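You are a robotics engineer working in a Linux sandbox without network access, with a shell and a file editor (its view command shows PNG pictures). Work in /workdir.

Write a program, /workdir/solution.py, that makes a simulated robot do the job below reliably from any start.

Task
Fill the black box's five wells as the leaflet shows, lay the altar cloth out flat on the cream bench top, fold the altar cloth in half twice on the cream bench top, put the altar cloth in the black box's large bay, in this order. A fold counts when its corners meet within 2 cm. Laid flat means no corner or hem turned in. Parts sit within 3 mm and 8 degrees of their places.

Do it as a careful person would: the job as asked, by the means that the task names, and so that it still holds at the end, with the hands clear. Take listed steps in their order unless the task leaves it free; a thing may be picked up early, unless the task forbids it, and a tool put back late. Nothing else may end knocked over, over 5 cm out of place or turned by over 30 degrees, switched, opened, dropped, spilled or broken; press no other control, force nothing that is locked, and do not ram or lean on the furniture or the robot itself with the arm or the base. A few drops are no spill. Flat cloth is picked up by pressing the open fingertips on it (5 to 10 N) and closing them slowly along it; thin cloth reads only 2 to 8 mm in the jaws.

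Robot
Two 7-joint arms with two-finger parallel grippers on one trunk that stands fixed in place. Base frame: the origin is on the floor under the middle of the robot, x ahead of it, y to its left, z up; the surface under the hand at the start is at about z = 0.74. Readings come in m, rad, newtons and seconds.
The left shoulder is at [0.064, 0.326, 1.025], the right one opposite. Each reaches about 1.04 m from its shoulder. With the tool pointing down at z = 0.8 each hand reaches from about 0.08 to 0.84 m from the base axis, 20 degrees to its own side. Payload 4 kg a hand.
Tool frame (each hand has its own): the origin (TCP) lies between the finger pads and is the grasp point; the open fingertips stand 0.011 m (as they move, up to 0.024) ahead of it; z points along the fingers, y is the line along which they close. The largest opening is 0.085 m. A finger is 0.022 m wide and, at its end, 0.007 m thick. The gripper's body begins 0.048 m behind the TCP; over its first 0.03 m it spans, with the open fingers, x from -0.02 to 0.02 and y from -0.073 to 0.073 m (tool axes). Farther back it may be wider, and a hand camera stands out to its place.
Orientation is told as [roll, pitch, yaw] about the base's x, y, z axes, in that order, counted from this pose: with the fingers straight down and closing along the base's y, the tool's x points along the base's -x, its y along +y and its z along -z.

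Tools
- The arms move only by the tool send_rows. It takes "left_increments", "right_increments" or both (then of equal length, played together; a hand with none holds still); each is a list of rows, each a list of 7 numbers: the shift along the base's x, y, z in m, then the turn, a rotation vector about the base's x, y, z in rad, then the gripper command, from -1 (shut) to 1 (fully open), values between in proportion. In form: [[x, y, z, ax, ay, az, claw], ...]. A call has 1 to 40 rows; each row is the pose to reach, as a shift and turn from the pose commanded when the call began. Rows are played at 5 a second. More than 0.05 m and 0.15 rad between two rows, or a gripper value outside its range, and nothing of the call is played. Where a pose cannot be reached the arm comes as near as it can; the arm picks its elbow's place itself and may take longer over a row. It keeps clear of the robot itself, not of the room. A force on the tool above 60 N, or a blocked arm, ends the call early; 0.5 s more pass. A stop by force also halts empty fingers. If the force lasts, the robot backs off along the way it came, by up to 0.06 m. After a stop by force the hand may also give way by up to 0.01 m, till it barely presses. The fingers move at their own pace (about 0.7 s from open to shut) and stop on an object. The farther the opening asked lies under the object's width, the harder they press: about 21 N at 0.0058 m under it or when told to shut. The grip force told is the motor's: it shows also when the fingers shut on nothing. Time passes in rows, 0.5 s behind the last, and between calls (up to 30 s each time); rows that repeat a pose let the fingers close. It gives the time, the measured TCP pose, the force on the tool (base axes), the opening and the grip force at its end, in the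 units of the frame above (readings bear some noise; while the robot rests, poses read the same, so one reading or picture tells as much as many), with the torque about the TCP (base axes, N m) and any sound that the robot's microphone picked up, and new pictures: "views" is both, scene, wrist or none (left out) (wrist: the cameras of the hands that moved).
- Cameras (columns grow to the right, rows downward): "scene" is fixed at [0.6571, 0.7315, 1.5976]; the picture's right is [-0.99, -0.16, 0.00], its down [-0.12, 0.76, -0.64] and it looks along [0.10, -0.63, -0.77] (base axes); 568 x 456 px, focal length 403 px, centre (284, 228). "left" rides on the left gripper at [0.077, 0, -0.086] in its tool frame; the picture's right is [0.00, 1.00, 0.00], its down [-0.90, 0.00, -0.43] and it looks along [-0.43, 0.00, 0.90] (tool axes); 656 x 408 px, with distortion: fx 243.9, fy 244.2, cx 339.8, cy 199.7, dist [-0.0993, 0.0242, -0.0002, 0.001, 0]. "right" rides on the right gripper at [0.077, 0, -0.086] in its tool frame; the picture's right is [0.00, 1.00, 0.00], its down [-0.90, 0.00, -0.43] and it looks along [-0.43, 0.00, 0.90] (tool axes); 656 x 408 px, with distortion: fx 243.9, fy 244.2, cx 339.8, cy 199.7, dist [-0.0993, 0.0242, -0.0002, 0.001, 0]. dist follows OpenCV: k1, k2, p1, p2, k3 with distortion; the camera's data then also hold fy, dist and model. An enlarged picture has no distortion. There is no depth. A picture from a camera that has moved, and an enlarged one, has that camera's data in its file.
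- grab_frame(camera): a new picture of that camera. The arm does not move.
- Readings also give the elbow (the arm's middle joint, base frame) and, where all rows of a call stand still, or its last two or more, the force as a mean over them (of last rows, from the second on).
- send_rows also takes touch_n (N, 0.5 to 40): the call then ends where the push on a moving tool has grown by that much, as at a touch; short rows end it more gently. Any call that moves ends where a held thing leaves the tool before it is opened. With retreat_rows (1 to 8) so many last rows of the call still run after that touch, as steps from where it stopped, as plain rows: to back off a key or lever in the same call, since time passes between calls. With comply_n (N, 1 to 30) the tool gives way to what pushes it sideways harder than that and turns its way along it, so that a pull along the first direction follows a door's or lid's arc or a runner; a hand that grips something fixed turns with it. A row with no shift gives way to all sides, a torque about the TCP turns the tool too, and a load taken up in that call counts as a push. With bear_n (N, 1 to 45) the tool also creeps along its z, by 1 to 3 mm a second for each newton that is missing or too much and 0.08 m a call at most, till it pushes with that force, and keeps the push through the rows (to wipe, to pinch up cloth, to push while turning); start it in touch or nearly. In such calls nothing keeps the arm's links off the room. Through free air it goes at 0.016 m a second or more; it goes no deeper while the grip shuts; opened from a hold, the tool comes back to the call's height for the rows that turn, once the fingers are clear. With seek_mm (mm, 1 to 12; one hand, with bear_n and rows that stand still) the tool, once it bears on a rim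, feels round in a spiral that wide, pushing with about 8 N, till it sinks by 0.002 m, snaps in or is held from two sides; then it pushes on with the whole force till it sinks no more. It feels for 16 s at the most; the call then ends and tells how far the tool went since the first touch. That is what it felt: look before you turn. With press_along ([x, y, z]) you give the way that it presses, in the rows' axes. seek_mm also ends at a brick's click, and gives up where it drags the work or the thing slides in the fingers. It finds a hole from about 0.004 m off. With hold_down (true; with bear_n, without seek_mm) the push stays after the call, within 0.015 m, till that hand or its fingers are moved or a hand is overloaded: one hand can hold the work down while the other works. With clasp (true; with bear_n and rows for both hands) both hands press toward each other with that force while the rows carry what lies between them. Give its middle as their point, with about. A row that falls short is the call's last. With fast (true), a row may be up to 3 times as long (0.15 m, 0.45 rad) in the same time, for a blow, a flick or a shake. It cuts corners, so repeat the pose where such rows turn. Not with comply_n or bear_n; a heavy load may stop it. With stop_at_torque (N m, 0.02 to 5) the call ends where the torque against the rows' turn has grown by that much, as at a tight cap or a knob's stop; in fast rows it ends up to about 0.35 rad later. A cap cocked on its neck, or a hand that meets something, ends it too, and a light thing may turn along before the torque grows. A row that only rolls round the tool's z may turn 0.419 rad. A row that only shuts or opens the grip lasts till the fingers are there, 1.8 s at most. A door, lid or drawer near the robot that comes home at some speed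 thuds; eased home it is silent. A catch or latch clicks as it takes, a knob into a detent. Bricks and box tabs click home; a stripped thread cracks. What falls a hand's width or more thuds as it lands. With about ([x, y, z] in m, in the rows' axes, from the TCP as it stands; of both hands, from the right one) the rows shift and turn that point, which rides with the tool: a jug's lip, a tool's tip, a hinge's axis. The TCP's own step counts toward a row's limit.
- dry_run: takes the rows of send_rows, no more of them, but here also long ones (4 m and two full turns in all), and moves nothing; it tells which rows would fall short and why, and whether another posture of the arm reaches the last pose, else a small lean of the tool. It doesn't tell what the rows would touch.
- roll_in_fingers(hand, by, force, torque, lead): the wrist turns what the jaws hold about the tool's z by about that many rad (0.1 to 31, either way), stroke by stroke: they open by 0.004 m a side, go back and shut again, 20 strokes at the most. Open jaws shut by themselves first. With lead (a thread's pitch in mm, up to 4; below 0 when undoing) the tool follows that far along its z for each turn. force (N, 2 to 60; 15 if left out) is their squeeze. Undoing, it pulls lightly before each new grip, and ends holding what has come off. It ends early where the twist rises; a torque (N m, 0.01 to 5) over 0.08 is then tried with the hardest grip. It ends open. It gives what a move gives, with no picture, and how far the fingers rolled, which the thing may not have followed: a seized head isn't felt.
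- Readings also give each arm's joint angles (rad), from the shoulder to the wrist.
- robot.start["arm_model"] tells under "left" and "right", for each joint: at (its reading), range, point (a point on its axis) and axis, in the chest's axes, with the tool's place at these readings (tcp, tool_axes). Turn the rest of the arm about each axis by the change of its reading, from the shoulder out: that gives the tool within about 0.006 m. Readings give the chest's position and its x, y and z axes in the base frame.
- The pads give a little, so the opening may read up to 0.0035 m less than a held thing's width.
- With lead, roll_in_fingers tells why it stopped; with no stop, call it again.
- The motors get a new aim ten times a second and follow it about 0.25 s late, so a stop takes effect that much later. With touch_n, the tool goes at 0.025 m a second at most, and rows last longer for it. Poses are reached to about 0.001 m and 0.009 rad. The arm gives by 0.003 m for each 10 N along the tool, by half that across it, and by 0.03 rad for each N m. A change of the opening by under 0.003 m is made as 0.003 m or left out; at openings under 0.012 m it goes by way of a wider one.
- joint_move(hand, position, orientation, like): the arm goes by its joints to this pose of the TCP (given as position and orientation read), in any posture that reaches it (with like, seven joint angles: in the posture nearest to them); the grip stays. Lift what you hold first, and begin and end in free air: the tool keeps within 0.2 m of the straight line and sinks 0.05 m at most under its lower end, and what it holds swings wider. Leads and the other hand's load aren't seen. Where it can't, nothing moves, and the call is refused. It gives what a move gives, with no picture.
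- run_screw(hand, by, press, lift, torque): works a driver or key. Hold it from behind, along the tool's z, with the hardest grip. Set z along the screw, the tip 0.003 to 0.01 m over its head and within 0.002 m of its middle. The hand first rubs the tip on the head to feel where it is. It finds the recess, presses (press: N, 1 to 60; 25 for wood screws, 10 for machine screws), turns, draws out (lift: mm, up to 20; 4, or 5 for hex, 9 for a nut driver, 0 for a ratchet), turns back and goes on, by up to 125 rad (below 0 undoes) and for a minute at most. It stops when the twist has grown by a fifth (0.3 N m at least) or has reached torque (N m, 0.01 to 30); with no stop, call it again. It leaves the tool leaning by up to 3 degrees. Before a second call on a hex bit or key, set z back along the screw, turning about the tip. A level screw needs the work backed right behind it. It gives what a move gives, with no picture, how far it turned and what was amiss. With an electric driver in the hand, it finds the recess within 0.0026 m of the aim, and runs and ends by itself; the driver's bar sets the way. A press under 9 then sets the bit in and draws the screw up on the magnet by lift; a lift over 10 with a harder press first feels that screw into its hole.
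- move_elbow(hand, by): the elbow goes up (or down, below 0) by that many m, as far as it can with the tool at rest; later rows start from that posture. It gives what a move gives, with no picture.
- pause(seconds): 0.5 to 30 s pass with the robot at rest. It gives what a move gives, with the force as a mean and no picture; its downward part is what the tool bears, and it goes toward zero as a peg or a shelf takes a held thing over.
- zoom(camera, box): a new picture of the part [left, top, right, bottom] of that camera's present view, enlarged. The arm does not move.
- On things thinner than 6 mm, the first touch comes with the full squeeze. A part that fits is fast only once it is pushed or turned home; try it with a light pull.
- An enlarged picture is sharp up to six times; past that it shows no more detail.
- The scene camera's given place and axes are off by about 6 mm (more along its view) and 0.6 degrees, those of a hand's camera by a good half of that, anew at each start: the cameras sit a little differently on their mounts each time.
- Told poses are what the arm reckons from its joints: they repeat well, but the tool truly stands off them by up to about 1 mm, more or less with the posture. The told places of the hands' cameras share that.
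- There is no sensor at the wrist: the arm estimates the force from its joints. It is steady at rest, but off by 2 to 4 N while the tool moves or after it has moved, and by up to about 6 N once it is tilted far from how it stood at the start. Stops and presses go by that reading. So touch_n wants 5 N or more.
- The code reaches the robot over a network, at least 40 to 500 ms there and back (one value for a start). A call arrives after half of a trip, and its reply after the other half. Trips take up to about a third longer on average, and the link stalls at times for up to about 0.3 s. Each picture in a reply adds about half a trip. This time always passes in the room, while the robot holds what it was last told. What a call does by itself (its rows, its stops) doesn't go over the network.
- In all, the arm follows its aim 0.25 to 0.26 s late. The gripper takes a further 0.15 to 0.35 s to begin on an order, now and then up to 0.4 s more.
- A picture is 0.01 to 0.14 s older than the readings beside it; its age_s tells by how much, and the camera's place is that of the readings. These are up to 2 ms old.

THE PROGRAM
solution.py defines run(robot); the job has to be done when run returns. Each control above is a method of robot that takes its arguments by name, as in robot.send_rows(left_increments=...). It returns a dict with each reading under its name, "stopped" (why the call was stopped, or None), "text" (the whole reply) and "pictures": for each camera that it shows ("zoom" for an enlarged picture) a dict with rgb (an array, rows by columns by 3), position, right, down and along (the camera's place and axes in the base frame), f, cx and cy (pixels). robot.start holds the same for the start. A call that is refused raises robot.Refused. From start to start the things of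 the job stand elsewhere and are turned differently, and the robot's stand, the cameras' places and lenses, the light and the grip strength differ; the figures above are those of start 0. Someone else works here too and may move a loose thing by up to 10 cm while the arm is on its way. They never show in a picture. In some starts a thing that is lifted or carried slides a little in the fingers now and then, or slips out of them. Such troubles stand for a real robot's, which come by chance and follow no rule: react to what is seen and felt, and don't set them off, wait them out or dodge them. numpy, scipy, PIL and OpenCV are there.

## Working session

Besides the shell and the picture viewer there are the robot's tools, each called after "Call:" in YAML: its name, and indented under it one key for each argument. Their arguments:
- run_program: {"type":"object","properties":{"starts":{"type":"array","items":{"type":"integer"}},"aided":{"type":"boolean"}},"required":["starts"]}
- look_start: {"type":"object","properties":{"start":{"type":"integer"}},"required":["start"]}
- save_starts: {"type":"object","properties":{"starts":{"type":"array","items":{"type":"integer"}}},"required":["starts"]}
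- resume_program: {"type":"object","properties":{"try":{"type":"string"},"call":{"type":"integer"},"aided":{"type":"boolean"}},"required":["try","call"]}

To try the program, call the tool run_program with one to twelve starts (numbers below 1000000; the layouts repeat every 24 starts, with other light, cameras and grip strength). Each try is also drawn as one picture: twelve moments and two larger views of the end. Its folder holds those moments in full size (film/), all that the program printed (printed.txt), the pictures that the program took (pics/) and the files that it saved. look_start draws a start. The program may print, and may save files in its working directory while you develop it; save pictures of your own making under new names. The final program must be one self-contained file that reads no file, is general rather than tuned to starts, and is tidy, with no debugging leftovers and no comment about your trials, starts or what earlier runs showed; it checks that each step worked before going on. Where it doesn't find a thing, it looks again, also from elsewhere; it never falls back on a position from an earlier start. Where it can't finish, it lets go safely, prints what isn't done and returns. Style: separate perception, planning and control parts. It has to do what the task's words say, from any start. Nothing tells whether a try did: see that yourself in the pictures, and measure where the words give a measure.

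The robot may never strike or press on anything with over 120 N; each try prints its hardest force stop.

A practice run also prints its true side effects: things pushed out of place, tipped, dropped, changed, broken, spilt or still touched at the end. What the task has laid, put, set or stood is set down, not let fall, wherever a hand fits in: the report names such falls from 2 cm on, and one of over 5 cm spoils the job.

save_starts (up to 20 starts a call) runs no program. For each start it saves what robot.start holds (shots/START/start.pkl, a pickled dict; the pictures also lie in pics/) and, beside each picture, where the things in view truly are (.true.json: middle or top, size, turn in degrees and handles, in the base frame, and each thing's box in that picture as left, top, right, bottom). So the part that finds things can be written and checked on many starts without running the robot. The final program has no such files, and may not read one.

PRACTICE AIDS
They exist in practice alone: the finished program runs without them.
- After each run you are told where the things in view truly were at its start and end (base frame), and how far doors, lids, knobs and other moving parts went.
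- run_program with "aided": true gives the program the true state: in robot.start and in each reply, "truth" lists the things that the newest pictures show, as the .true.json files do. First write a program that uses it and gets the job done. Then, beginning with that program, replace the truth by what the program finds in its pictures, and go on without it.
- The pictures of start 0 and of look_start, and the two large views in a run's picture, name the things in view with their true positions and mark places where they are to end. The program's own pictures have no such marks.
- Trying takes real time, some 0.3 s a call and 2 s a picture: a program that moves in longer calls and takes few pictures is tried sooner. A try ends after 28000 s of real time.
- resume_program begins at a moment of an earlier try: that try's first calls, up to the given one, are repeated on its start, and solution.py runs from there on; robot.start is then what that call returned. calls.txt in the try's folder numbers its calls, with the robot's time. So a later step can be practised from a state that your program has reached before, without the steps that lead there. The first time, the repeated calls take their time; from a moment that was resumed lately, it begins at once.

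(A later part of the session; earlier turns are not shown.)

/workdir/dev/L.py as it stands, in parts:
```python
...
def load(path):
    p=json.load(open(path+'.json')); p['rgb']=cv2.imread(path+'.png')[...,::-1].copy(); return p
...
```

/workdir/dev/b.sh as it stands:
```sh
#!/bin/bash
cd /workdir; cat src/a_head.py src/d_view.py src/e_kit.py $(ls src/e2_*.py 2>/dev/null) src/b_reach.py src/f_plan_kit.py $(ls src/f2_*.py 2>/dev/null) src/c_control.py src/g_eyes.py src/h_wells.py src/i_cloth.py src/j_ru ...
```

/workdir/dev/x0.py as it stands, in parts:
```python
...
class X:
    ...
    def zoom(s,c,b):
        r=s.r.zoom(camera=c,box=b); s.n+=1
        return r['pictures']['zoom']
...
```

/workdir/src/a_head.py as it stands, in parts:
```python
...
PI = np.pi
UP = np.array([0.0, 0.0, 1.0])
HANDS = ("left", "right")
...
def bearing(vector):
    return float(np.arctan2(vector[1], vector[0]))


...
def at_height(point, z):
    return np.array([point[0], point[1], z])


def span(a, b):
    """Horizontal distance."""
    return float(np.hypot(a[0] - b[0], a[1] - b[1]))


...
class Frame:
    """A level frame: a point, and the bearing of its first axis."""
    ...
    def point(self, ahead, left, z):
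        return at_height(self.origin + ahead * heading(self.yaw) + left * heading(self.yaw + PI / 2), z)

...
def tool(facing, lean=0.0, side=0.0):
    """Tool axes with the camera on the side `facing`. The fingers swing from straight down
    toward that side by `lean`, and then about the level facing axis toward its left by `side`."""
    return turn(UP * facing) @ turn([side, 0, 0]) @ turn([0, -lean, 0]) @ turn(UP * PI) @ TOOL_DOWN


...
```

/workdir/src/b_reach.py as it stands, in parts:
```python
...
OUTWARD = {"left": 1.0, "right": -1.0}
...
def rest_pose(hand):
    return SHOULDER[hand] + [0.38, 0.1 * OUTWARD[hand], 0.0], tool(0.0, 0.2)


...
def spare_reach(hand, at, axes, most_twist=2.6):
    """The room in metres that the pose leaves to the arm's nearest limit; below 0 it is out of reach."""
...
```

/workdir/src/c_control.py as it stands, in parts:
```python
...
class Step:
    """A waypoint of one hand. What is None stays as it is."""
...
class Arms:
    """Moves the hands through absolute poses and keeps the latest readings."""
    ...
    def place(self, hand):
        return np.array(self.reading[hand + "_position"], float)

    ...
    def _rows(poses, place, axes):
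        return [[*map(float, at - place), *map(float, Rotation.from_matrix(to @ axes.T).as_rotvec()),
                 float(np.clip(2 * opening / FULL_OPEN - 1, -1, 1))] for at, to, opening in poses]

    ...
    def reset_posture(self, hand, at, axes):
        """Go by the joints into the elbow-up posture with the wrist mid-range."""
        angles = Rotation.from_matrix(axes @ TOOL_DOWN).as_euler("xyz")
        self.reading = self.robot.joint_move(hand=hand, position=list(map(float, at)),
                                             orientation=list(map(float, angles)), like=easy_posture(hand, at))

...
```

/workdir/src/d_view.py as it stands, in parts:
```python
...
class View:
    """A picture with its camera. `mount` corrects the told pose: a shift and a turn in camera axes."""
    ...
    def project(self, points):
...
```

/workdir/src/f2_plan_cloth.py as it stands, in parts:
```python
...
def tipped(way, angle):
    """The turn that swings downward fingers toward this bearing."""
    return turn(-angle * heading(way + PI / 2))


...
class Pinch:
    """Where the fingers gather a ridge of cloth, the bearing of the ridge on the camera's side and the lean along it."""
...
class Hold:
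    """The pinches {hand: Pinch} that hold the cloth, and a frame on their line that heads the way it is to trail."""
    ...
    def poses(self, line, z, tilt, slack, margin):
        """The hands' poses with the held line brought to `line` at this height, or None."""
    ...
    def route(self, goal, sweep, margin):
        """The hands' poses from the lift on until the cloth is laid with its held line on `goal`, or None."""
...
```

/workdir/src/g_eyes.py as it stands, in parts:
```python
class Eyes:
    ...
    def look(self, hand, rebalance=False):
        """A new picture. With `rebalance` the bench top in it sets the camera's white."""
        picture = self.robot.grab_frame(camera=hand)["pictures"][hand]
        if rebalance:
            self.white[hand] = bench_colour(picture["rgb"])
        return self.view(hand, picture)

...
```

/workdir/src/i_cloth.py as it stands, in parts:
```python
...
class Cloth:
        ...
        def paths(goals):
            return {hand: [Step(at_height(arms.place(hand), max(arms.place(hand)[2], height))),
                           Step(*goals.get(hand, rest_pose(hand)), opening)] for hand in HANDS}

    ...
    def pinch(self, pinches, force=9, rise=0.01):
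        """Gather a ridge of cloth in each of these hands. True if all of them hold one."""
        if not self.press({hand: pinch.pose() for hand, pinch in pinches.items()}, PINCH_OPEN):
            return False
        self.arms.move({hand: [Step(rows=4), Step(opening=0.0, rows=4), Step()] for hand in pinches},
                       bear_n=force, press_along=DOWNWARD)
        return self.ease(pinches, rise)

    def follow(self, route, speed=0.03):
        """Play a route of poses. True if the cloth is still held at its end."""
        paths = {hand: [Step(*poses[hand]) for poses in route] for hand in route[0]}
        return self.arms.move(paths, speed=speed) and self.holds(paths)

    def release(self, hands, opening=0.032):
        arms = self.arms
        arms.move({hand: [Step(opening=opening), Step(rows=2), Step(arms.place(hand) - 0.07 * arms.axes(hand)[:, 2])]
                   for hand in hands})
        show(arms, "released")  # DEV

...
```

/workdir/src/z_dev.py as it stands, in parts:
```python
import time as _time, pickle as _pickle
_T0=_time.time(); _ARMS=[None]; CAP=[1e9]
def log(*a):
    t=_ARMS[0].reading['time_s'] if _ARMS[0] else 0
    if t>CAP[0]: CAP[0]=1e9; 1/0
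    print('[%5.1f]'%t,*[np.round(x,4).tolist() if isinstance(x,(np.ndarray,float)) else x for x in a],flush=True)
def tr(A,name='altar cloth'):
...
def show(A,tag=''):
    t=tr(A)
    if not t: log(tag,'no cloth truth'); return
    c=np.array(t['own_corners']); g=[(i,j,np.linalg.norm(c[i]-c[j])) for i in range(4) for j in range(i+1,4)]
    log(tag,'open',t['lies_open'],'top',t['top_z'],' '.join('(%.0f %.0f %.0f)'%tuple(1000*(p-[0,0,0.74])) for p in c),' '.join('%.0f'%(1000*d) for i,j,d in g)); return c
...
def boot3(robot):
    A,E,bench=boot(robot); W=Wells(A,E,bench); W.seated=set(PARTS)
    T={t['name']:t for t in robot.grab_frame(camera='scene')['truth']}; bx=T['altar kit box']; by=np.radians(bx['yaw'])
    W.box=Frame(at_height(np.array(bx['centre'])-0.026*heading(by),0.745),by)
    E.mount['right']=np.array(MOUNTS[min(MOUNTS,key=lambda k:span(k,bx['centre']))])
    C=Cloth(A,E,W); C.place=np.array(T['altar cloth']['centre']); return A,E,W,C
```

```bash
cd /workdir && python3 - <<'E'
s=open('src/z_dev.py').read()
s=s.replace("""    print('[%5.1f]'%t,*[np.round(x,4).tolist() if isinstance(x,(np.ndarray,float)) else x for x in a],flush=True)""",
"""    line=' '.join(map(str,['[%5.1f]'%t,*[np.round(x,4).tolist() if isinstance(x,(np.ndarray,float)) else x for x in a]])).replace('np.float64','').replace('array','')
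    open('log.txt','a').write(line+'\\n')
    if LOUD[0]: print(line,flush=True)""").replace("CAP=[1e9]","CAP=[1e9]; LOUD=[False]")
s=s.replace("if t>CAP[0]: CAP[0]=1e9; 1/0","if t>CAP[0]: CAP[0]=1e9; raise SystemExit")
open('src/z_dev.py','w').write(s)
E
sed -i 's|f=$(\[ -d runs/$1 \] && echo runs/$1 \|\| ls -d runs/$1\* \| tail -1); sed .s/np.float64//g; s/array//g. $f/printed.txt|f=$([ -d runs/$1 ] \&\& echo runs/$1 \|\| ls -d runs/$1* \| tail -1); cat $([ -f $f/log.txt ] \&\& echo $f/log.txt \|\| echo $f/printed.txt)|' dev/o.sh; cat dev/o.sh
cat > dev/e61.py <<'E'
DEBUG=False; STOP=9; LOUD[0]=True
CASES={(0.769,-0.377):({'right': ([0.731, 0.0326], 1.63, (0.5)), 'left': ([0.7166, 0.2886], -1.51, (0.35))},[0.57584415, 0.00217538, 0.74],0.00378),
(0.754,-0.323):({'right': ([0.7206, 0.0295], 1.55, (0.35)), 'left': ([0.7256, 0.2914], -1.59, (0.35))},[0.57626542, 0.03085976, 0.74],0.0015),
(0.762,-0.365):({'right': ([0.7266, 0.0422], 1.65, (0.5)), 'left': ([0.707, 0.2956], -1.49, (0.35))},[0.78096712, 0.00267158, 0.74],3.145),
(0.702,-0.36):({'right': ([0.6778, 0.02], 1.58, (0.35)), 'left': ([0.676, 0.2784], -1.56, (0.35))},[ 0.52655418, -0.00087499,  0.74],-0.0017)}
def run(robot):
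    A,E,W,C=boot3(robot); CAP[0]=A.reading['time_s']+70
    centre=W.box.point(0.026,0,0)
    P,g,yaw=CASES[min(CASES,key=lambda k:span(k,centre))]
    pinches={h:Pinch(at_height(np.array(p),0.742),f,l) for h,(p,f,l) in P.items()}
    a,b=pinches['right'].point,pinches['left'].point
    way=bearing(b-a)-PI/2; way+=PI*(np.cos(way-yaw)<0)
    hold=Hold(pinches,Frame((a+b)/2,way)); goal=Frame(np.array(g),yaw); route=hold.route(goal,FIRST_FOLD,0.0)
    scene=View(robot.grab_frame(camera='scene')['pictures']['scene'])
    def snap(tag):
        m=(A.place('left')+A.place('right'))/2; px=scene.project((m-0.07*UP)[None])[0]
        robot.zoom(camera='scene',box=[int(px[0]-70),int(px[1]-56),int(px[0]+70),int(px[1]+56)])
        E.look('left'); E.look('right'); show(A,tag)
    C.pinch(pinches); snap('pinched')
    n=len(FIRST_FOLD.waypoints)-1
    C.follow(route[:1],0.04); snap('lifted')
    C.follow(route[1:-n],0.04); snap('hang')
    C.follow(route[-n:]); snap('laid')
    C.release(pinches); snap('released')
E
dev/b.sh e61
```

```text
#!/bin/bash
# o.sh RUN [from-line]: print the log
cd /workdir; f=$([ -d runs/$1 ] && echo runs/$1 || ls -d runs/$1* | tail -1); cat $([ -f $f/log.txt ] && echo $f/log.txt || echo $f/printed.txt) | tail -n +${2:-1} | cut -c1-${3:-260}
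```

Call:
resume_program:
  try: "088_start3"
  call: 97
  aided: true

```text
start 3: the program ran to its end; ended at 210 s after 27 calls; force stops 0; side effects: none; picture: runs/089_start3/film.png
truly, at the start (base frame, m): altar kit box middle [0.769, -0.378, 0.757], turned -93.0 degrees; votive candle middle [0.592, -0.322, 0.769], turned -90.0 degrees; moon oil bottle middle [0.654, -0.118, 0.779], turned -130.0 degrees; rose salt jar middle [0.582, -0.438, 0.771], turned -107.0 degrees; jade point middle [0.616, -0.261, 0.776], turned -88.0 degrees; incense tube middle [0.617, -0.381, 0.772], turned -115.0 degrees; altar cloth middle [0.727, 0.349, 0.761], its own corners [[0.628, 0.423, 0.742], [0.646, 0.276, 0.741], [0.698, 0.228, 0.741], [0.849, 0.38, 0.741]], 33% lying open; cream bench top top [0.9, 0.05, 0.74], turned -180.0 degrees; black box's large bay top [0.77, -0.352, 0.744], turned 177.0 degrees
truly, at the end (base frame, m): altar kit box middle [0.769, -0.377, 0.757], turned -93.0 degrees; votive candle middle [0.844, -0.487, 0.781], turned -90.0 degrees; moon oil bottle middle [0.802, -0.484, 0.791], turned -127.0 degrees; rose salt jar middle [0.761, -0.482, 0.783], turned -105.0 degrees; jade point middle [0.72, -0.48, 0.788], turned -63.0 degrees; incense tube middle [0.681, -0.477, 0.784], turned -115.0 degrees; altar cloth middle [0.639, 0.007, 0.743], its own corners [[0.713, 0.166, 0.743], [0.709, -0.149, 0.747], [0.711, -0.147, 0.747], [0.716, 0.138, 0.743]], 51% lying open; cream bench top top [0.9, 0.05, 0.74], turned -180.0 degrees; black box's large bay top [0.77, -0.351, 0.744], turned 177.0 degrees
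[197.3] eased [0.0023, 0.0023]
[197.3] pinched open 0.88 top 0.769 (580 317 1) (598 3 1) (869 16 1) (847 326 1) 315 417 267 271 408 311
[199.6] lifted open 0.17 top 0.898 (681 323 1) (707 8 6) (721 9 7) (694 296 6) 316 317 30 14 288 288
[202.3] hang open 0.13 top 0.925 (781 168 23) (760 -147 30) (791 -146 32) (785 140 31) 316 314 29 31 288 286
[205.8] laid open 0.46 top 0.765 (706 169 1) (709 -149 7) (711 -146 8) (709 141 3) 318 315 28 4 290 287
[209.1] released open 0.51 top 0.762 (713 166 3) (709 -149 7) (711 -147 7) (716 138 3) 315 313 28 3 287 285
[209.1] released open 0.51 top 0.762 (713 166 3) (709 -149 7) (711 -147 7) (716 138 3) 315 313 28 3 287 285
```

Call:
resume_program:
  try: "088_start9"
  call: 128
  aided: true

```text
start 9: the program ran to its end; ended at 259 s after 27 calls; force stops 0; side effects: none; picture: runs/090_start9/film.png
truly, at the start (base frame, m): altar kit box middle [0.701, -0.363, 0.757], turned -89.0 degrees; votive candle middle [0.539, -0.362, 0.769], turned -97.0 degrees; moon oil bottle middle [0.569, -0.167, 0.779], turned -83.0 degrees; rose salt jar middle [0.67, -0.577, 0.771], turned -113.0 degrees; jade point middle [0.536, -0.31, 0.776], turned -61.0 degrees; incense tube middle [0.542, -0.476, 0.772], turned -73.0 degrees; altar cloth middle [0.677, 0.299, 0.761], its own corners [[0.578, 0.373, 0.742], [0.596, 0.225, 0.741], [0.648, 0.178, 0.741], [0.799, 0.33, 0.741]], 33% lying open; cream bench top top [0.85, 0.0, 0.74], turned 180.0 degrees; black box's large bay top [0.701, -0.337, 0.744], turned -179.0 degrees
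truly, at the end (base frame, m): altar kit box middle [0.702, -0.36, 0.757], turned -89.0 degrees; votive candle middle [0.785, -0.464, 0.781], turned -147.0 degrees; moon oil bottle middle [0.743, -0.465, 0.791], turned -83.0 degrees; rose salt jar middle [0.701, -0.465, 0.783], turned -113.0 degrees; jade point middle [0.661, -0.465, 0.788], turned -60.0 degrees; altar cloth middle [0.587, 0.005, 0.744], its own corners [[0.642, 0.17, 0.742], [0.657, -0.145, 0.742], [0.663, -0.158, 0.744], [0.663, 0.155, 0.741]], 51% lying open; cream bench top top [0.85, 0.0, 0.74], turned 180.0 degrees; black box's large bay top [0.702, -0.334, 0.744], turned -179.0 degrees
[245.8] eased [0.0024, 0.002]
[245.8] pinched open 0.87 top 0.768 (546 313 1) (543 -1 5) (816 -10 1) (811 305 1) 314 421 265 273 407 315
[248.3] lifted open 0.2 top 0.898 (664 307 1) (635 -4 8) (700 -17 6) (694 289 1) 312 326 35 66 299 306
[251.3] hang open 0.15 top 0.928 (721 159 30) (696 -152 37) (745 -168 34) (746 140 27) 312 328 32 52 296 308
[254.9] laid open 0.49 top 0.766 (641 168 2) (657 -148 3) (664 -160 5) (660 154 1) 316 329 24 14 302 314
[258.1] released open 0.51 top 0.767 (642 170 2) (657 -145 2) (663 -158 4) (663 155 1) 315 329 26 14 300 313
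[258.1] released open 0.51 top 0.767 (642 170 2) (657 -145 2) (663 -158 4) (663 155 1) 315 329 26 14 300 313
```

```bash
cd /workdir && ls runs/089_start3/pics | grep png | tail -22 | tr '\n' ' '; python3 - <<'E'
import glob,cv2,numpy as np,os
rows=[]
for r in ('089_start3','090_start9'):
    fs=sorted(glob.glob(f'runs/{r}/pics/*.png'))[-15:]
    for kind in ('zoom','left','right'):
        ims=[cv2.resize(cv2.imread(f),(390,290 if kind=='zoom' else 243),interpolation=cv2.INTER_AREA) for f in fs if kind in f.split('/')[-1]]
        rows.append(np.hstack(ims))
cv2.imwrite('tmp/a.png',np.vstack(rows))
E
```

```text
122_right.png 124_left.png 124_right.png 125_scene.png 126_scene.png 132_zoom.png 133_left.png 134_right.png 136_zoom.png 137_left.png 138_right.png 140_zoom.png 141_left.png 142_right.png 144_zoom.png 145_left.png 146_right.png 149_zoom.png 150_left.png 151_right.png 
```

View /workdir/tmp/a.png

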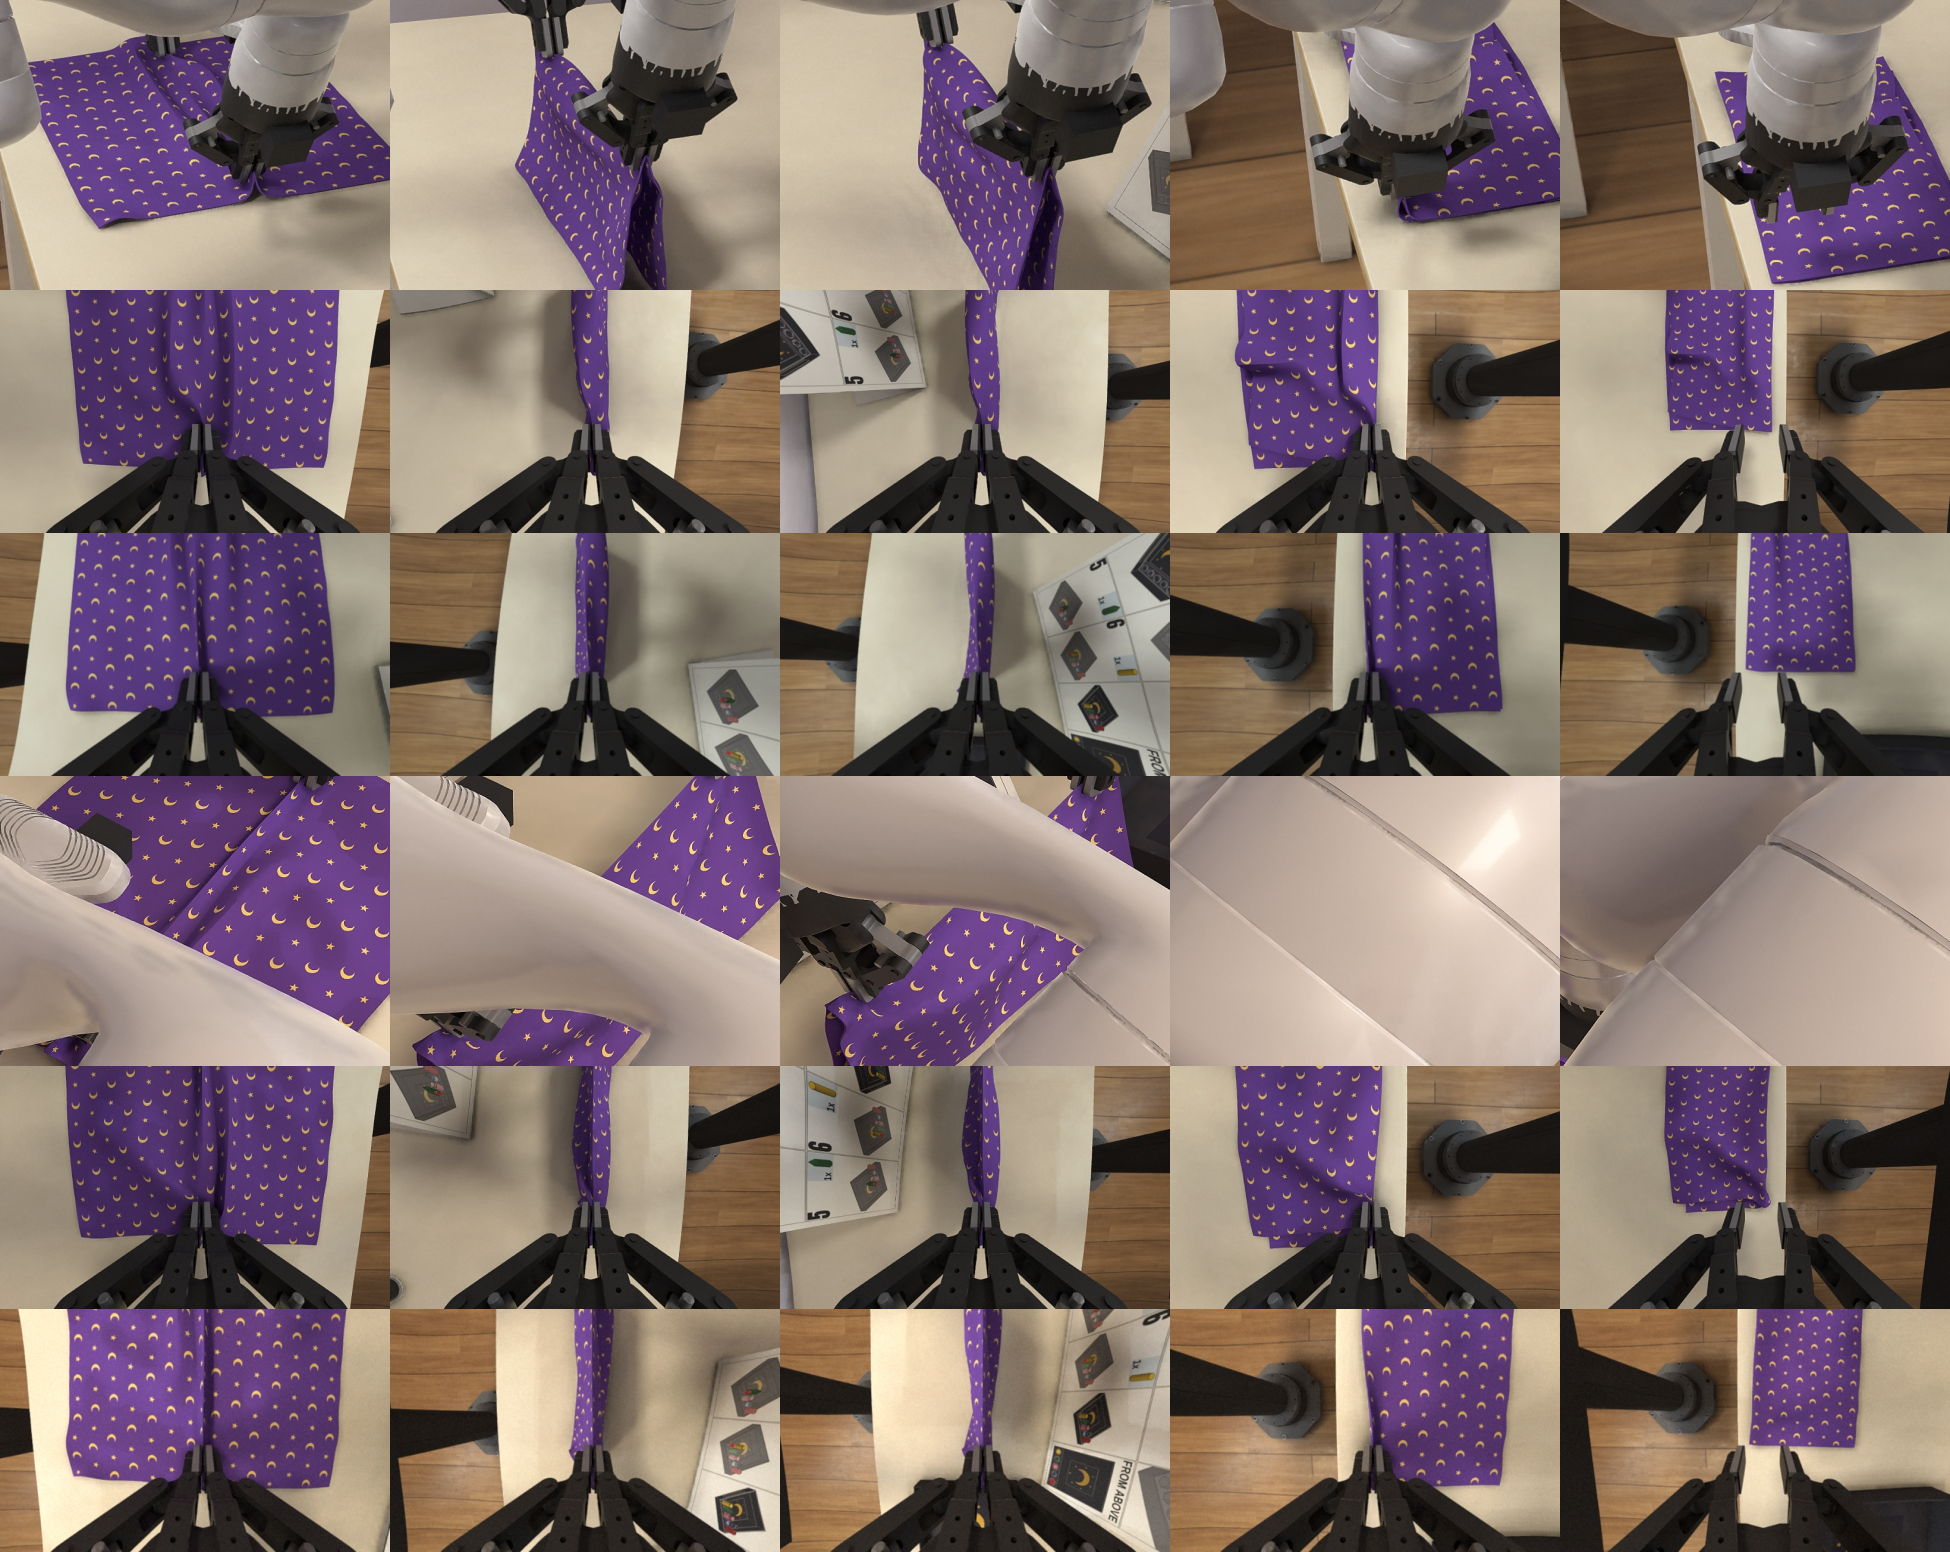

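```bash
cd /workdir && cat src/a_head.py | sed -n 1,140p; python3 - <<'E'
import pickle,glob
s=pickle.load(open(sorted(glob.glob('shots/*/start.pkl'))[0],'rb'))
m=s['arm_model']['left']
for k,v in m.items(): print(k,v)
E
```

```text
"""Altar kit: fill the five wells, lay the cloth flat, fold it twice and put it in the bay."""
import functools
import itertools
from dataclasses import dataclass

import cv2
import numpy as np
from scipy.optimize import least_squares
from scipy.spatial.transform import Rotation

PI = np.pi
UP = np.array([0.0, 0.0, 1.0])
HANDS = ("left", "right")
BENCH_Z = 0.74
FULL_OPEN = 0.085


class Failed(Exception):
    """A step cannot be finished."""


# ======================================================================================
# Geometry
# ======================================================================================

def turn(vector):
    return cv2.Rodrigues(np.array(vector, float))[0]


def heading(angle):
    return np.array([np.cos(angle), np.sin(angle), 0.0])


def bearing(vector):
    return float(np.arctan2(vector[1], vector[0]))


def wrap(angle, period=2 * PI):
    return (angle + period / 2) % period - period / 2


def unit(vector):
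    return np.asarray(vector, float) / np.linalg.norm(vector)


def at_height(point, z):
    return np.array([point[0], point[1], z])


def span(a, b):
    """Horizontal distance."""
    return float(np.hypot(a[0] - b[0], a[1] - b[1]))


@dataclass
class Frame:
    """A level frame: a point, and the bearing of its first axis."""
    origin: np.ndarray
    yaw: float

    def point(self, ahead, left, z):
        return at_height(self.origin + ahead * heading(self.yaw) + left * heading(self.yaw + PI / 2), z)

    def local(self, points):
        """(ahead, left) of these points."""
        return (np.asarray(points) - self.origin) @ np.column_stack([heading(self.yaw), heading(self.yaw + PI / 2)])

    def grid(self, aheads, lefts, z):
        return (at_height(self.origin, z) + np.asarray(aheads)[:, None, None] * heading(self.yaw)
                + np.asarray(lefts)[None, :, None] * heading(self.yaw + PI / 2))


TOOL_DOWN = np.diag([-1.0, 1.0, -1.0])


def tool(facing, lean=0.0, side=0.0):
    """Tool axes with the camera on the side `facing`. The fingers swing from straight down
    toward that side by `lean`, and then about the level facing axis toward its left by `side`."""
    return turn(UP * facing) @ turn([side, 0, 0]) @ turn([0, -lean, 0]) @ turn(UP * PI) @ TOOL_DOWN


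def swing_and_facing(axes):
    """Split tool axes into the least swing from straight down and the facing before it."""
    normal = np.array([axes[1, 2], -axes[0, 2], 0.0])
    size = np.linalg.norm(normal)
    swing = normal / size * np.arctan2(size, -axes[2, 2]) if size > 1e-9 else np.zeros(3)
    return swing, bearing(turn(-swing) @ axes[:, 0])

at [2.41693, -0.78121, 1.41843, 1.50395, 0.78226, 1.72526, 2.23332]
range [[-3.05433, 3.05433], [-2.19911, 2.19911], [-3.05433, 3.05433], [0.03491, 2.53073], [-3.05433, 3.05433], [-2.04204, 2.04204], [-3.05433, 3.05433]]
point [[0.06, 0.33, -0.1284], [0.0636, 0.326, 0.0], [0.1787, 0.4194, 0.1494], [0.2856, 0.5154, 0.3032], [0.4085, 0.3509, 0.3398], [0.4728, 0.2683, 0.3561], [0.4728, 0.2682, 0.1886]]
axis [[0.0, 0.0, -1.0], [0.6629, -0.7487, 0.0], [0.5272, 0.4668, 0.7101], [0.6261, 0.3516, -0.696], [0.6085, -0.7785, 0.1541], [0.7878, 0.6159, 0.0007], [0.0007, 0.0002, -1.0]]
slides [False, False, False, False, False, False, False]
tcp [0.4729, 0.2682, 0.0466]
tool_axes [[-1.0, -0.0011, -0.0007], [-0.0011, 1.0, 0.0002], [0.0007, 0.0002, -1.0]]
```

```bash
cd /workdir && cat > dev/e62.py <<'E'
DEBUG=False; STOP=9; LOUD[0]=True
def tips(point,way,tilt,side,opening,yaw,grip_tilt):
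    axes=tipped(way,tilt-grip_tilt)@tipped(way+yaw,grip_tilt)@tool(way+yaw+side*PI/2)
    across=axes[:,1]*np.sign(axes[2,1]) if opening else 0*UP
    return point+opening/2*across-(0.024-1.6*opening**2)*axes[:,2],axes
def run(robot):
    A=Arms(robot); _ARMS[0]=A
    for h in HANDS: A.reset_posture(h,*rest_pose(h))
    def path(hand,front,y,tilt,yaw):
        lip=Frame(np.array([front-0.004,y,0.742]),0.0); side=-OUTWARD[hand]
        P=[tips(lip.point(a,0,0.742+r),0,tilt,side,o,yaw,tilt) for a,r,o in ((-0.03,0.07,0.07),(-0.03,-0.043,0.07),(0,-0.043,0.07),(0,0,0.07),(0,0.003,0))]
        arm=0.123
        P+=[tips(lip.point(0.139+a*arm,0,0.745+r*arm),0,t,side,0,yaw,tilt) for a,r,t in ((-0.63,0.68,0.8),(0,1.05,0.45),(0.63,0.65,0.35),(1,0.115,0.35))]
        return P
    def dry(paths):
        out={}
        for hand,P in paths.items():
            P=A.poses({hand:[Step(*p,rows=2) for p in P]},speed=1,spin=9)[hand]
            out[hand+'_increments']=A._rows(P,A.place(hand),A.axes(hand))
        return robot.dry_run(**out)['text']
    first=True
    for front,tilt,yaw in itertools.product((0.49,0.54),(1.0,1.25),(0,0.3,-0.5)):
        res=[]
        for y in (0.0,0.09,0.13,0.17,0.21,0.25,0.29):
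            P=path('left',front,y,tilt,yaw)
            try: t=dry({'left':P})
            except robot.Refused as e: t='REF '+str(e)
            bad='fall short' in t or 'REF' in t
            if bad and first: print(t); first=False
            import re
            res.append('%s(%+.0f)'%('X'+','.join(re.findall(r'rows? (\d+)',t)[:1]) if bad else 'ok',1000*min(spare_reach('left',*p) for p in P)))
        print(front,tilt,yaw,res)
    for front,tilt,half,mid in itertools.product((0.49,0.54),(1.0,1.25),(0.11,0.125),(0,0.05)):
        t=dry({h:path(h,front,mid+half*OUTWARD[h],tilt,0) for h in HANDS}); print(front,tilt,half,mid,t[:200].replace('\n',' ') if 'fall short' in t else 'ok')
E
dev/b.sh e62
```

```text
(no output)
```

Call:
run_program:
  starts: [0]
  aided: true

```text
start 0: the program ran to its end; ended at 33 s after 102 calls; force stops 0; side effects: none; picture: runs/091_start0/film.png
truly, at the start (base frame, m): altar kit box middle [0.764, -0.326, 0.757], turned -80.0 degrees; votive candle middle [0.598, -0.157, 0.769], turned -80.0 degrees; moon oil bottle middle [0.567, -0.052, 0.779], turned -102.0 degrees; rose salt jar middle [0.571, -0.429, 0.771], turned -62.0 degrees; jade point middle [0.527, -0.104, 0.776], turned -60.0 degrees; incense tube middle [0.57, -0.297, 0.772], turned -113.0 degrees; altar cloth middle [0.677, 0.399, 0.761], its own corners [[0.578, 0.473, 0.742], [0.596, 0.325, 0.741], [0.648, 0.278, 0.741], [0.799, 0.43, 0.741]], 33% lying open; cream bench top top [0.85, 0.1, 0.74], turned 180.0 degrees; black box's large bay top [0.76, -0.301, 0.744], turned -170.0 degrees
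truly, at the end (base frame, m): altar kit box middle [0.764, -0.326, 0.757], turned -80.0 degrees; votive candle middle [0.598, -0.157, 0.769], turned -80.0 degrees; moon oil bottle middle [0.567, -0.052, 0.779], turned -102.0 degrees; rose salt jar middle [0.571, -0.429, 0.771], turned -62.0 degrees; jade point middle [0.527, -0.104, 0.776], turned -60.0 degrees; incense tube middle [0.57, -0.297, 0.772], turned -113.0 degrees; altar cloth middle [0.677, 0.399, 0.761], its own corners [[0.578, 0.473, 0.742], [0.596, 0.325, 0.741], [0.648, 0.278, 0.741], [0.799, 0.43, 0.741]], 33% lying open; cream bench top top [0.85, 0.1, 0.74], turned 180.0 degrees; black box's large bay top [0.76, -0.301, 0.744], turned -170.0 degrees
.3 ['X17(-27)', 'ok(+18)', 'ok(+35)', 'ok(+40)', 'ok(+11)', 'ok(-15)', 'ok(-37)']
0.54 1.0 -0.5 ['ok(+34)', 'ok(-19)', 'ok(-35)', 'X2(-45)', 'X2(-48)', 'X2(-44)', 'ok(-33)']
0.54 1.25 0 ['ok(+23)', 'ok(+22)', 'X2(-10)', 'X2(-39)', 'X2(-64)', 'X2(-85)', 'X2(-98)']
0.54 1.25 0.3 ['X17(-32)', 'ok(+14)', 'ok(+32)', 'ok(+36)', 'ok(+4)', 'X2(-25)', 'X2(-50)']
0.54 1.25 -0.5 ['X2(+4)', 'X2(-48)', 'X2(-62)', 'X2(-69)', 'X2(-69)', 'X2(-60)', 'X2(-45)']
0.49 1.0 0.11 0 ok
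0.49 1.0 0.11 0.05 left hand would fall short: row 2, 3, 4 (row 2: joint 4 at its end (1 is at the shoulder); short by 0.089 m and 0.489 rad; another posture of the arm reaches the last pose)
0.49 1.0 0.125 0 ok
0.49 1.0 0.125 0.05 left hand would fall short: row 2, 3, 4, 5, 6, 7, 8, 9, 10 (row 2: joint 4 at its end (1 is at the shoulder); short by 0.102 m and 0.576 rad; another posture of the arm reaches the last pose)
0.49 1.25 0.11 0 left hand would fall short: row 2, 3, 4, 5, 6, 7 (row 2: joint 4 at its end (1 is at the shoulder); short by 0.172 m and 0.89 rad; another posture of the arm reaches the last pose) right hand would fa
0.49 1.25 0.11 0.05 left hand would fall short: row 2, 3, 4, 5, 6, 7, 8, 9, 10, 11 (row 2: joint 4 at its end (1 is at the shoulder); short by 0.16 m and 0.925 rad; another posture of the arm reaches the last pose)
0.49 1.25 0.125 0 left hand would fall short: row 2, 3, 4, 5, 6, 7, 8, 9, 10, 11 (row 2: joint 4 at its end (1 is at the shoulder); short by 0.173 m and 0.925 rad; another posture of the arm reaches the last pose) righ
0.49 1.25 0.125 0.05 left hand would fall short: row 2, 3, 4, 5, 6, 7, 8, 9, 10, 11 (row 2: joint 4 at its end (1 is at the shoulder); short by 0.154 m and 0.925 rad; another posture of the arm reaches the last pose) righ
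0.54 1.0 0.11 0 ok
0.54 1.0 0.11 0.05 ok
0.54 1.0 0.125 0 ok
0.54 1.0 0.125 0.05 ok
0.54 1.25 0.11 0 ok
0.54 1.25 0.11 0.05 left hand would fall short: row 2, 3, 4, 5, 6 (row 2: joint 4 at its end (1 is at the shoulder); short by 0.136 m and 0.785 rad; another posture of the arm reaches the last pose)
0.54 1.25 0.125 0 left hand would fall short: row 2 (row 2: joint 4 at its end (1 is at the shoulder); short by 0.127 m and 0.681 rad; another posture of the arm reaches the last pose) right hand would fall short: row 
0.54 1.25 0.125 0.05 left hand would fall short: row 2, 3, 4, 5, 6, 7, 8, 9, 10 (row 2: joint 4 at its end (1 is at the shoulder); short by 0.134 m and 0.803 rad; another posture of the arm reaches the last pose)
```

```bash
cd /workdir && head -14 runs/091_start0/printed.txt | cut -c1-200; python3 - <<'E'
import pickle,glob,json,numpy as np
import re
for s in range(24):
    fs=glob.glob(f'shots/{s}/*scene*.true.json')+glob.glob(f'shots/{s}/pics/*scene*.true.json')
    if not fs: print(s,'none'); continue
    T=json.load(open(fs[0])); T={t['name']:t for t in (T if isinstance(T,list) else T['things'])}
    b=T.get('altar kit box'); top=T['cream bench top']
    if not b: print(s,'nobox'); continue
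    y=np.radians(b['yaw']); c=np.array(b['centre'][:2]); h=np.array([np.cos(y),np.sin(y)]); n=np.array([-h[1],h[0]])
    P=[c+a*h+l*n for a in (-0.133,0.133) for l in (-0.107,0.107)]
    P=sorted(P,key=lambda p:-p[1])[:2]
    print(s,'front %.2f'%(top.get('top',top.get('centre'))[0]-0.36),'near corners',np.round(P,3).tolist())
E
```

```text
left hand would fall short: row 2, 3, 4, 5, 6, 7 (row 2: joint 4 at its end (1 is at the shoulder); short by 0.103 m and 0.576 rad; another posture of the arm reaches the last pose)
0.49 1.0 0 ['ok(+67)', 'ok(+8)', 'ok(-25)', 'X2(-57)', 'X2(-85)', 'X2(-108)', 'X2(-123)']
0.49 1.0 0.3 ['ok(+14)', 'ok(+62)', 'ok(+45)', 'ok(+10)', 'ok(-22)', 'X2(-52)', 'X2(-79)']
0.49 1.0 -0.5 ['ok(-0)', 'X2(-61)', 'X2(-81)', 'X2(-94)', 'X2(-98)', 'X2(-93)', 'X2(-79)']
0.49 1.25 0 ['ok(+67)', 'X2(+0)', 'X2(-34)', 'X2(-67)', 'X2(-97)', 'X1(-122)', 'X2(-139)']
0.49 1.25 0.3 ['ok(+9)', 'ok(+58)', 'ok(+48)', 'ok(+13)', 'X2(-22)', 'X2(-54)', 'X2(-84)']
0.49 1.25 -0.5 ['X2(-27)', 'X2(-87)', 'X2(-105)', 'X2(-114)', 'X2(-113)', 'X2(-103)', 'X2(-84)']
0.54 1.0 0 ['ok(+23)', 'ok(+37)', 'ok(+7)', 'ok(-21)', 'X2(-44)', 'X2(-63)', 'X2(-75)']
0.54 1.0 0.3 ['X17(-27)', 'ok(+18)', 'ok(+35)', 'ok(+40)', 'ok(+11)', 'ok(-15)', 'ok(-37)']
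0.54 1.0 -0.5 ['ok(+34)', 'ok(-19)', 'ok(-35)', 'X2(-45)', 'X2(-48)', 'X2(-44)', 'ok(-33)']
0.54 1.25 0 ['ok(+23)', 'ok(+22)', 'X2(-10)', 'X2(-39)', 'X2(-64)', 'X2(-85)', 'X2(-98)']
0.54 1.25 0.3 ['X17(-32)', 'ok(+14)', 'ok(+32)', 'ok(+36)', 'ok(+4)', 'X2(-25)', 'X2(-50)']
0.54 1.25 -0.5 ['X2(+4)', 'X2(-48)', 'X2(-62)', 'X2(-69)', 'X2(-69)', 'X2(-60)', 'X2(-45)']
0.49 1.0 0.11 0 ok
0 front 0.49 near corners [[0.846, -0.176], [0.636, -0.214]]
1 front 0.54 near corners [[0.677, -0.149], [0.891, -0.16]]
2 front 0.54 near corners [[0.658, -0.251], [0.871, -0.266]]
3 front 0.54 near corners [[0.669, -0.24], [0.883, -0.251]]
4 front 0.54 near corners [[0.654, -0.185], [0.868, -0.196]]
5 front 0.54 near corners [[0.686, -0.22], [0.895, -0.264]]
6 front 0.49 near corners [[0.814, -0.151], [0.6, -0.159]]
7 front 0.54 near corners [[0.659, -0.228], [0.873, -0.236]]
8 front 0.49 near corners [[0.68, -0.166], [0.881, -0.24]]
9 front 0.49 near corners [[0.806, -0.228], [0.592, -0.232]]
10 front 0.54 near corners [[0.848, -0.198], [0.634, -0.206]]
11 front 0.49 near corners [[0.852, -0.174], [0.64, -0.2]]
12 front 0.49 near corners [[0.615, -0.165], [0.828, -0.187]]
13 front 0.49 near corners [[0.652, -0.251], [0.866, -0.262]]
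14 front 0.54 near corners [[0.68, -0.076], [0.891, -0.106]]
15 front 0.49 near corners [[0.654, -0.223], [0.861, -0.278]]
16 front 0.31 near corners [[0.349, -0.544], [0.541, -0.637]]
17 front 0.54 near corners [[0.645, -0.195], [0.859, -0.195]]
18 front 0.49 near corners [[0.802, -0.221], [0.588, -0.225]]
19 front 0.49 near corners [[0.794, -0.243], [0.581, -0.265]]
20 front 0.54 near corners [[0.66, -0.158], [0.874, -0.162]]
21 front 0.54 near corners [[0.663, -0.145], [0.877, -0.153]]
22 front 0.54 near corners [[0.647, -0.112], [0.861, -0.12]]
23 front 0.54 near corners [[0.654, -0.155], [0.867, -0.174]]
```

```bash
cd /workdir && sed -n 1,140p src/d_view.py; cat dev/m27.py | head -30
```

```text
# ======================================================================================
# Perception: pictures and cameras
# ======================================================================================

# Colours as bounds on (log red/green, log blue/green, brightness), all relative to the bench top.
COLOURS = {
    "bench": ((-0.07, 0.07), (-0.09, 0.09), (0.55, 9)),
    "ground": ((-0.09, 0.12), (-0.16, 0.14), (0.3, 9)),
    "dark": ((-0.3, 0.3), (-0.2, 0.45), (0, 0.4)),
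    "cap": ((-0.3, 0.15), (0.04, 0.4), (0, 0.42)),
    "red": ((0.55, 9), (-0.5, 0.5), (0.12, 9)),
    "yellow": ((-0.2, 0.26), (-9, -0.62), (0.18, 9)),
    "green": ((-9, -0.14), (-0.6, 0.1), (0.12, 9)),
    "cork": ((0.16, 0.5), (-1.2, -0.34), (0.18, 9)),
    "pink": ((0.09, 0.5), (-0.04, 0.3), (0.25, 9)),
    "blue": ((-9, -0.03), (0.42, 9), (0.15, 9)),
    "print": ((0.1, 0.9), (-9, 9), (0.12, 9)),
    "purple": ((0.12, 0.9), (0.4, 9), (0.12, 9)),
}


def bench_colour(rgb):
    """The colour of the lit bench top in a picture that shows much of it."""
    rgb = np.asarray(rgb)[::4, ::4].reshape(-1, 3).astype(float)
    red, green, blue = rgb.T
    pale = rgb[(blue > 0.6 * red) & (blue < 0.99 * red) & (green > 0.8 * red) & (green > 90)]
    if len(pale) < 200:
        return np.array([215.0, 205.0, 180.0])
    return np.median(pale[pale[:, 1] >= np.percentile(pale[:, 1], 55)], axis=0)


def shades(rgb, white):
    logs = np.log((rgb.astype(np.float32) + 4) / (white + 4).astype(np.float32))
    return logs[..., 0] - logs[..., 1], logs[..., 2] - logs[..., 1], np.exp(logs.max(-1))


def coloured(shade, *names):
    return np.any([np.all([(low < part) & (part < high) for part, (low, high) in zip(shade, COLOURS[name])], 0)
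                   for name in names], 0)


def disc(radius):
    return cv2.getStructuringElement(cv2.MORPH_ELLIPSE, (2 * int(radius) + 1,) * 2)


def tidied(mask, specks, holes):
    """The mask without specks and holes up to these radii."""
    mask = cv2.morphologyEx(mask.astype(np.uint8), cv2.MORPH_OPEN, disc(specks))
    return cv2.morphologyEx(mask, cv2.MORPH_CLOSE, disc(holes)) > 0


def blobs(mask, least=1):
    """The mask's connected pieces as arrays of (column, row), the largest first."""
    count, labels, stats, _ = cv2.connectedComponentsWithStats(mask.astype(np.uint8))
    pieces = []
    for label in sorted(range(1, count), key=lambda k: -stats[k, 4]):
        left, top, width, height, area = stats[label]
        if area >= least:
            pieces.append(np.argwhere(labels[top:top + height, left:left + width] == label)[:, ::-1] + [left, top])
    return pieces


class View:
    """A picture with its camera. `mount` corrects the told pose: a shift and a turn in camera axes."""

    def __init__(self, picture, mount=np.zeros(6), white=None):
        self.picture, self.white = picture, white
        self.rgb = np.asarray(picture["rgb"])
        told = Rotation.from_matrix(np.column_stack([picture[k] for k in ("right", "down", "along")])).as_matrix()
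        self.origin = np.array(picture["position"], float) + told @ mount[:3]
        self.axes = told @ turn(mount[3:])
        self.focal = np.array([picture["f"], picture.get("fy", picture["f"])], float)
        self.centre = np.array([picture["cx"], picture["cy"]], float) - 0.5
        self.dist = np.array(picture.get("dist", np.zeros(5)), float)
        self.size = np.array(self.rgb.shape[1::-1])

    def project(self, points):
        local = (np.asarray(points, float) - self.origin) @ self.axes
        flat = local[..., :2] / np.maximum(local[..., 2:], 1e-3)
        x, y = flat[..., 0], flat[..., 1]
        k1, k2, p1, p2, k3 = self.dist
        r2 = np.minimum(x * x + y * y, 4.0)
        gain = 1 + r2 * (k1 + r2 * (k2 + r2 * k3))
        bent = np.stack([x * gain + 2 * p1 * x * y + p2 * (r2 + 2 * x * x),
                         y * gain + 2 * p2 * x * y + p1 * (r2 + 2 * y * y)], -1)
        return bent * self.focal + self.centre

    def rays(self, pixels):
        pixels = np.asarray(pixels, float)
        bent = ((pixels - self.centre) / self.focal).reshape(-1, 1, 2)
        flat = cv2.undistortPointsIter(bent, np.eye(3), self.dist, None, None, (cv2.TERM_CRITERIA_COUNT, 20, 0))
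        rays = np.c_[flat[:, 0], np.ones(len(flat))] @ self.axes.T
        return (rays / np.linalg.norm(rays, axis=1, keepdims=True)).reshape(*pixels.shape[:-1], 3)

    def on_level(self, pixels, z):
        """Where the pixels' rays meet the level plane at height z."""
        rays = self.rays(pixels)
        return self.origin + rays * (z - self.origin[2]) / np.minimum(rays[..., 2:], -1e-3)

    def inside(self, pixels, margin=2):
        return np.all((pixels >= margin) & (pixels <= self.size - 1 - margin), axis=-1)

    def sample(self, image, pixels):
        """The image's values at these pixels, which come as a two-dimensional array of them."""
        pixels = pixels.astype(np.float32)
        return cv2.remap(image, pixels[..., 0], pixels[..., 1], cv2.INTER_LINEAR)

    def pixel_size(self, point):
        return float((point - self.origin) @ self.axes[:, 2]) / self.focal[0]

    def shade(self):
        return shades(cv2.GaussianBlur(self.rgb.astype(np.float32), (0, 0), 0.8), self.white)

    def mask(self, *names):
        return coloured(self.shade, *names)
import sys; sys.path.insert(0,'dev'); from m13 import *
g['log']=lambda *a:None
for pat in sys.argv[1:]:
  for f in sorted(glob.glob('runs/'+pat+'_zoom.png')):
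    s=int(f.split('start')[1].split('/')[0]); bench,box,c=world(s%24); p=load(f[:-4]); ref=load(sorted(glob.glob(os.path.dirname(f)+'/*_right.png'))[-1][:-4])
    o=find_cloth(View(p,white=bench_colour(ref['rgb'])))
    if not o: continue
    t=time.process_time(); share=o.area/CLOTH_SIDE**2
    P=lambda step,*a: next(filter(None,(step(Layout(bench,box,'right',u),*a) for u in (True,False))),None)
    e=o.tips(o.farthest); print(bool(o.triangle()),end=" "); print(f[5:],'%.2f'%share,'len %.3f'%span(e[0].point,e[1].point),end=' ')
    for w in (P(Layout.by_edge,o,0),P(Layout.by_diagonal,o)):
        print(w and {h[0]:(q.point[:2].round(2).tolist(),round(q.facing,2),round(q.lean,2)) for h,q in w[2].items()},end=' ')
    print('%.1fs'%(time.process_time()-t))
    if w:
        st,co,pi=w; goal,route=P(Layout.lay,st.hold(pi,co,st.span),st.sweep,TIGHT); print('   goal',bench.local(goal.origin).round(2),round(goal.yaw-bench.yaw,2))
```

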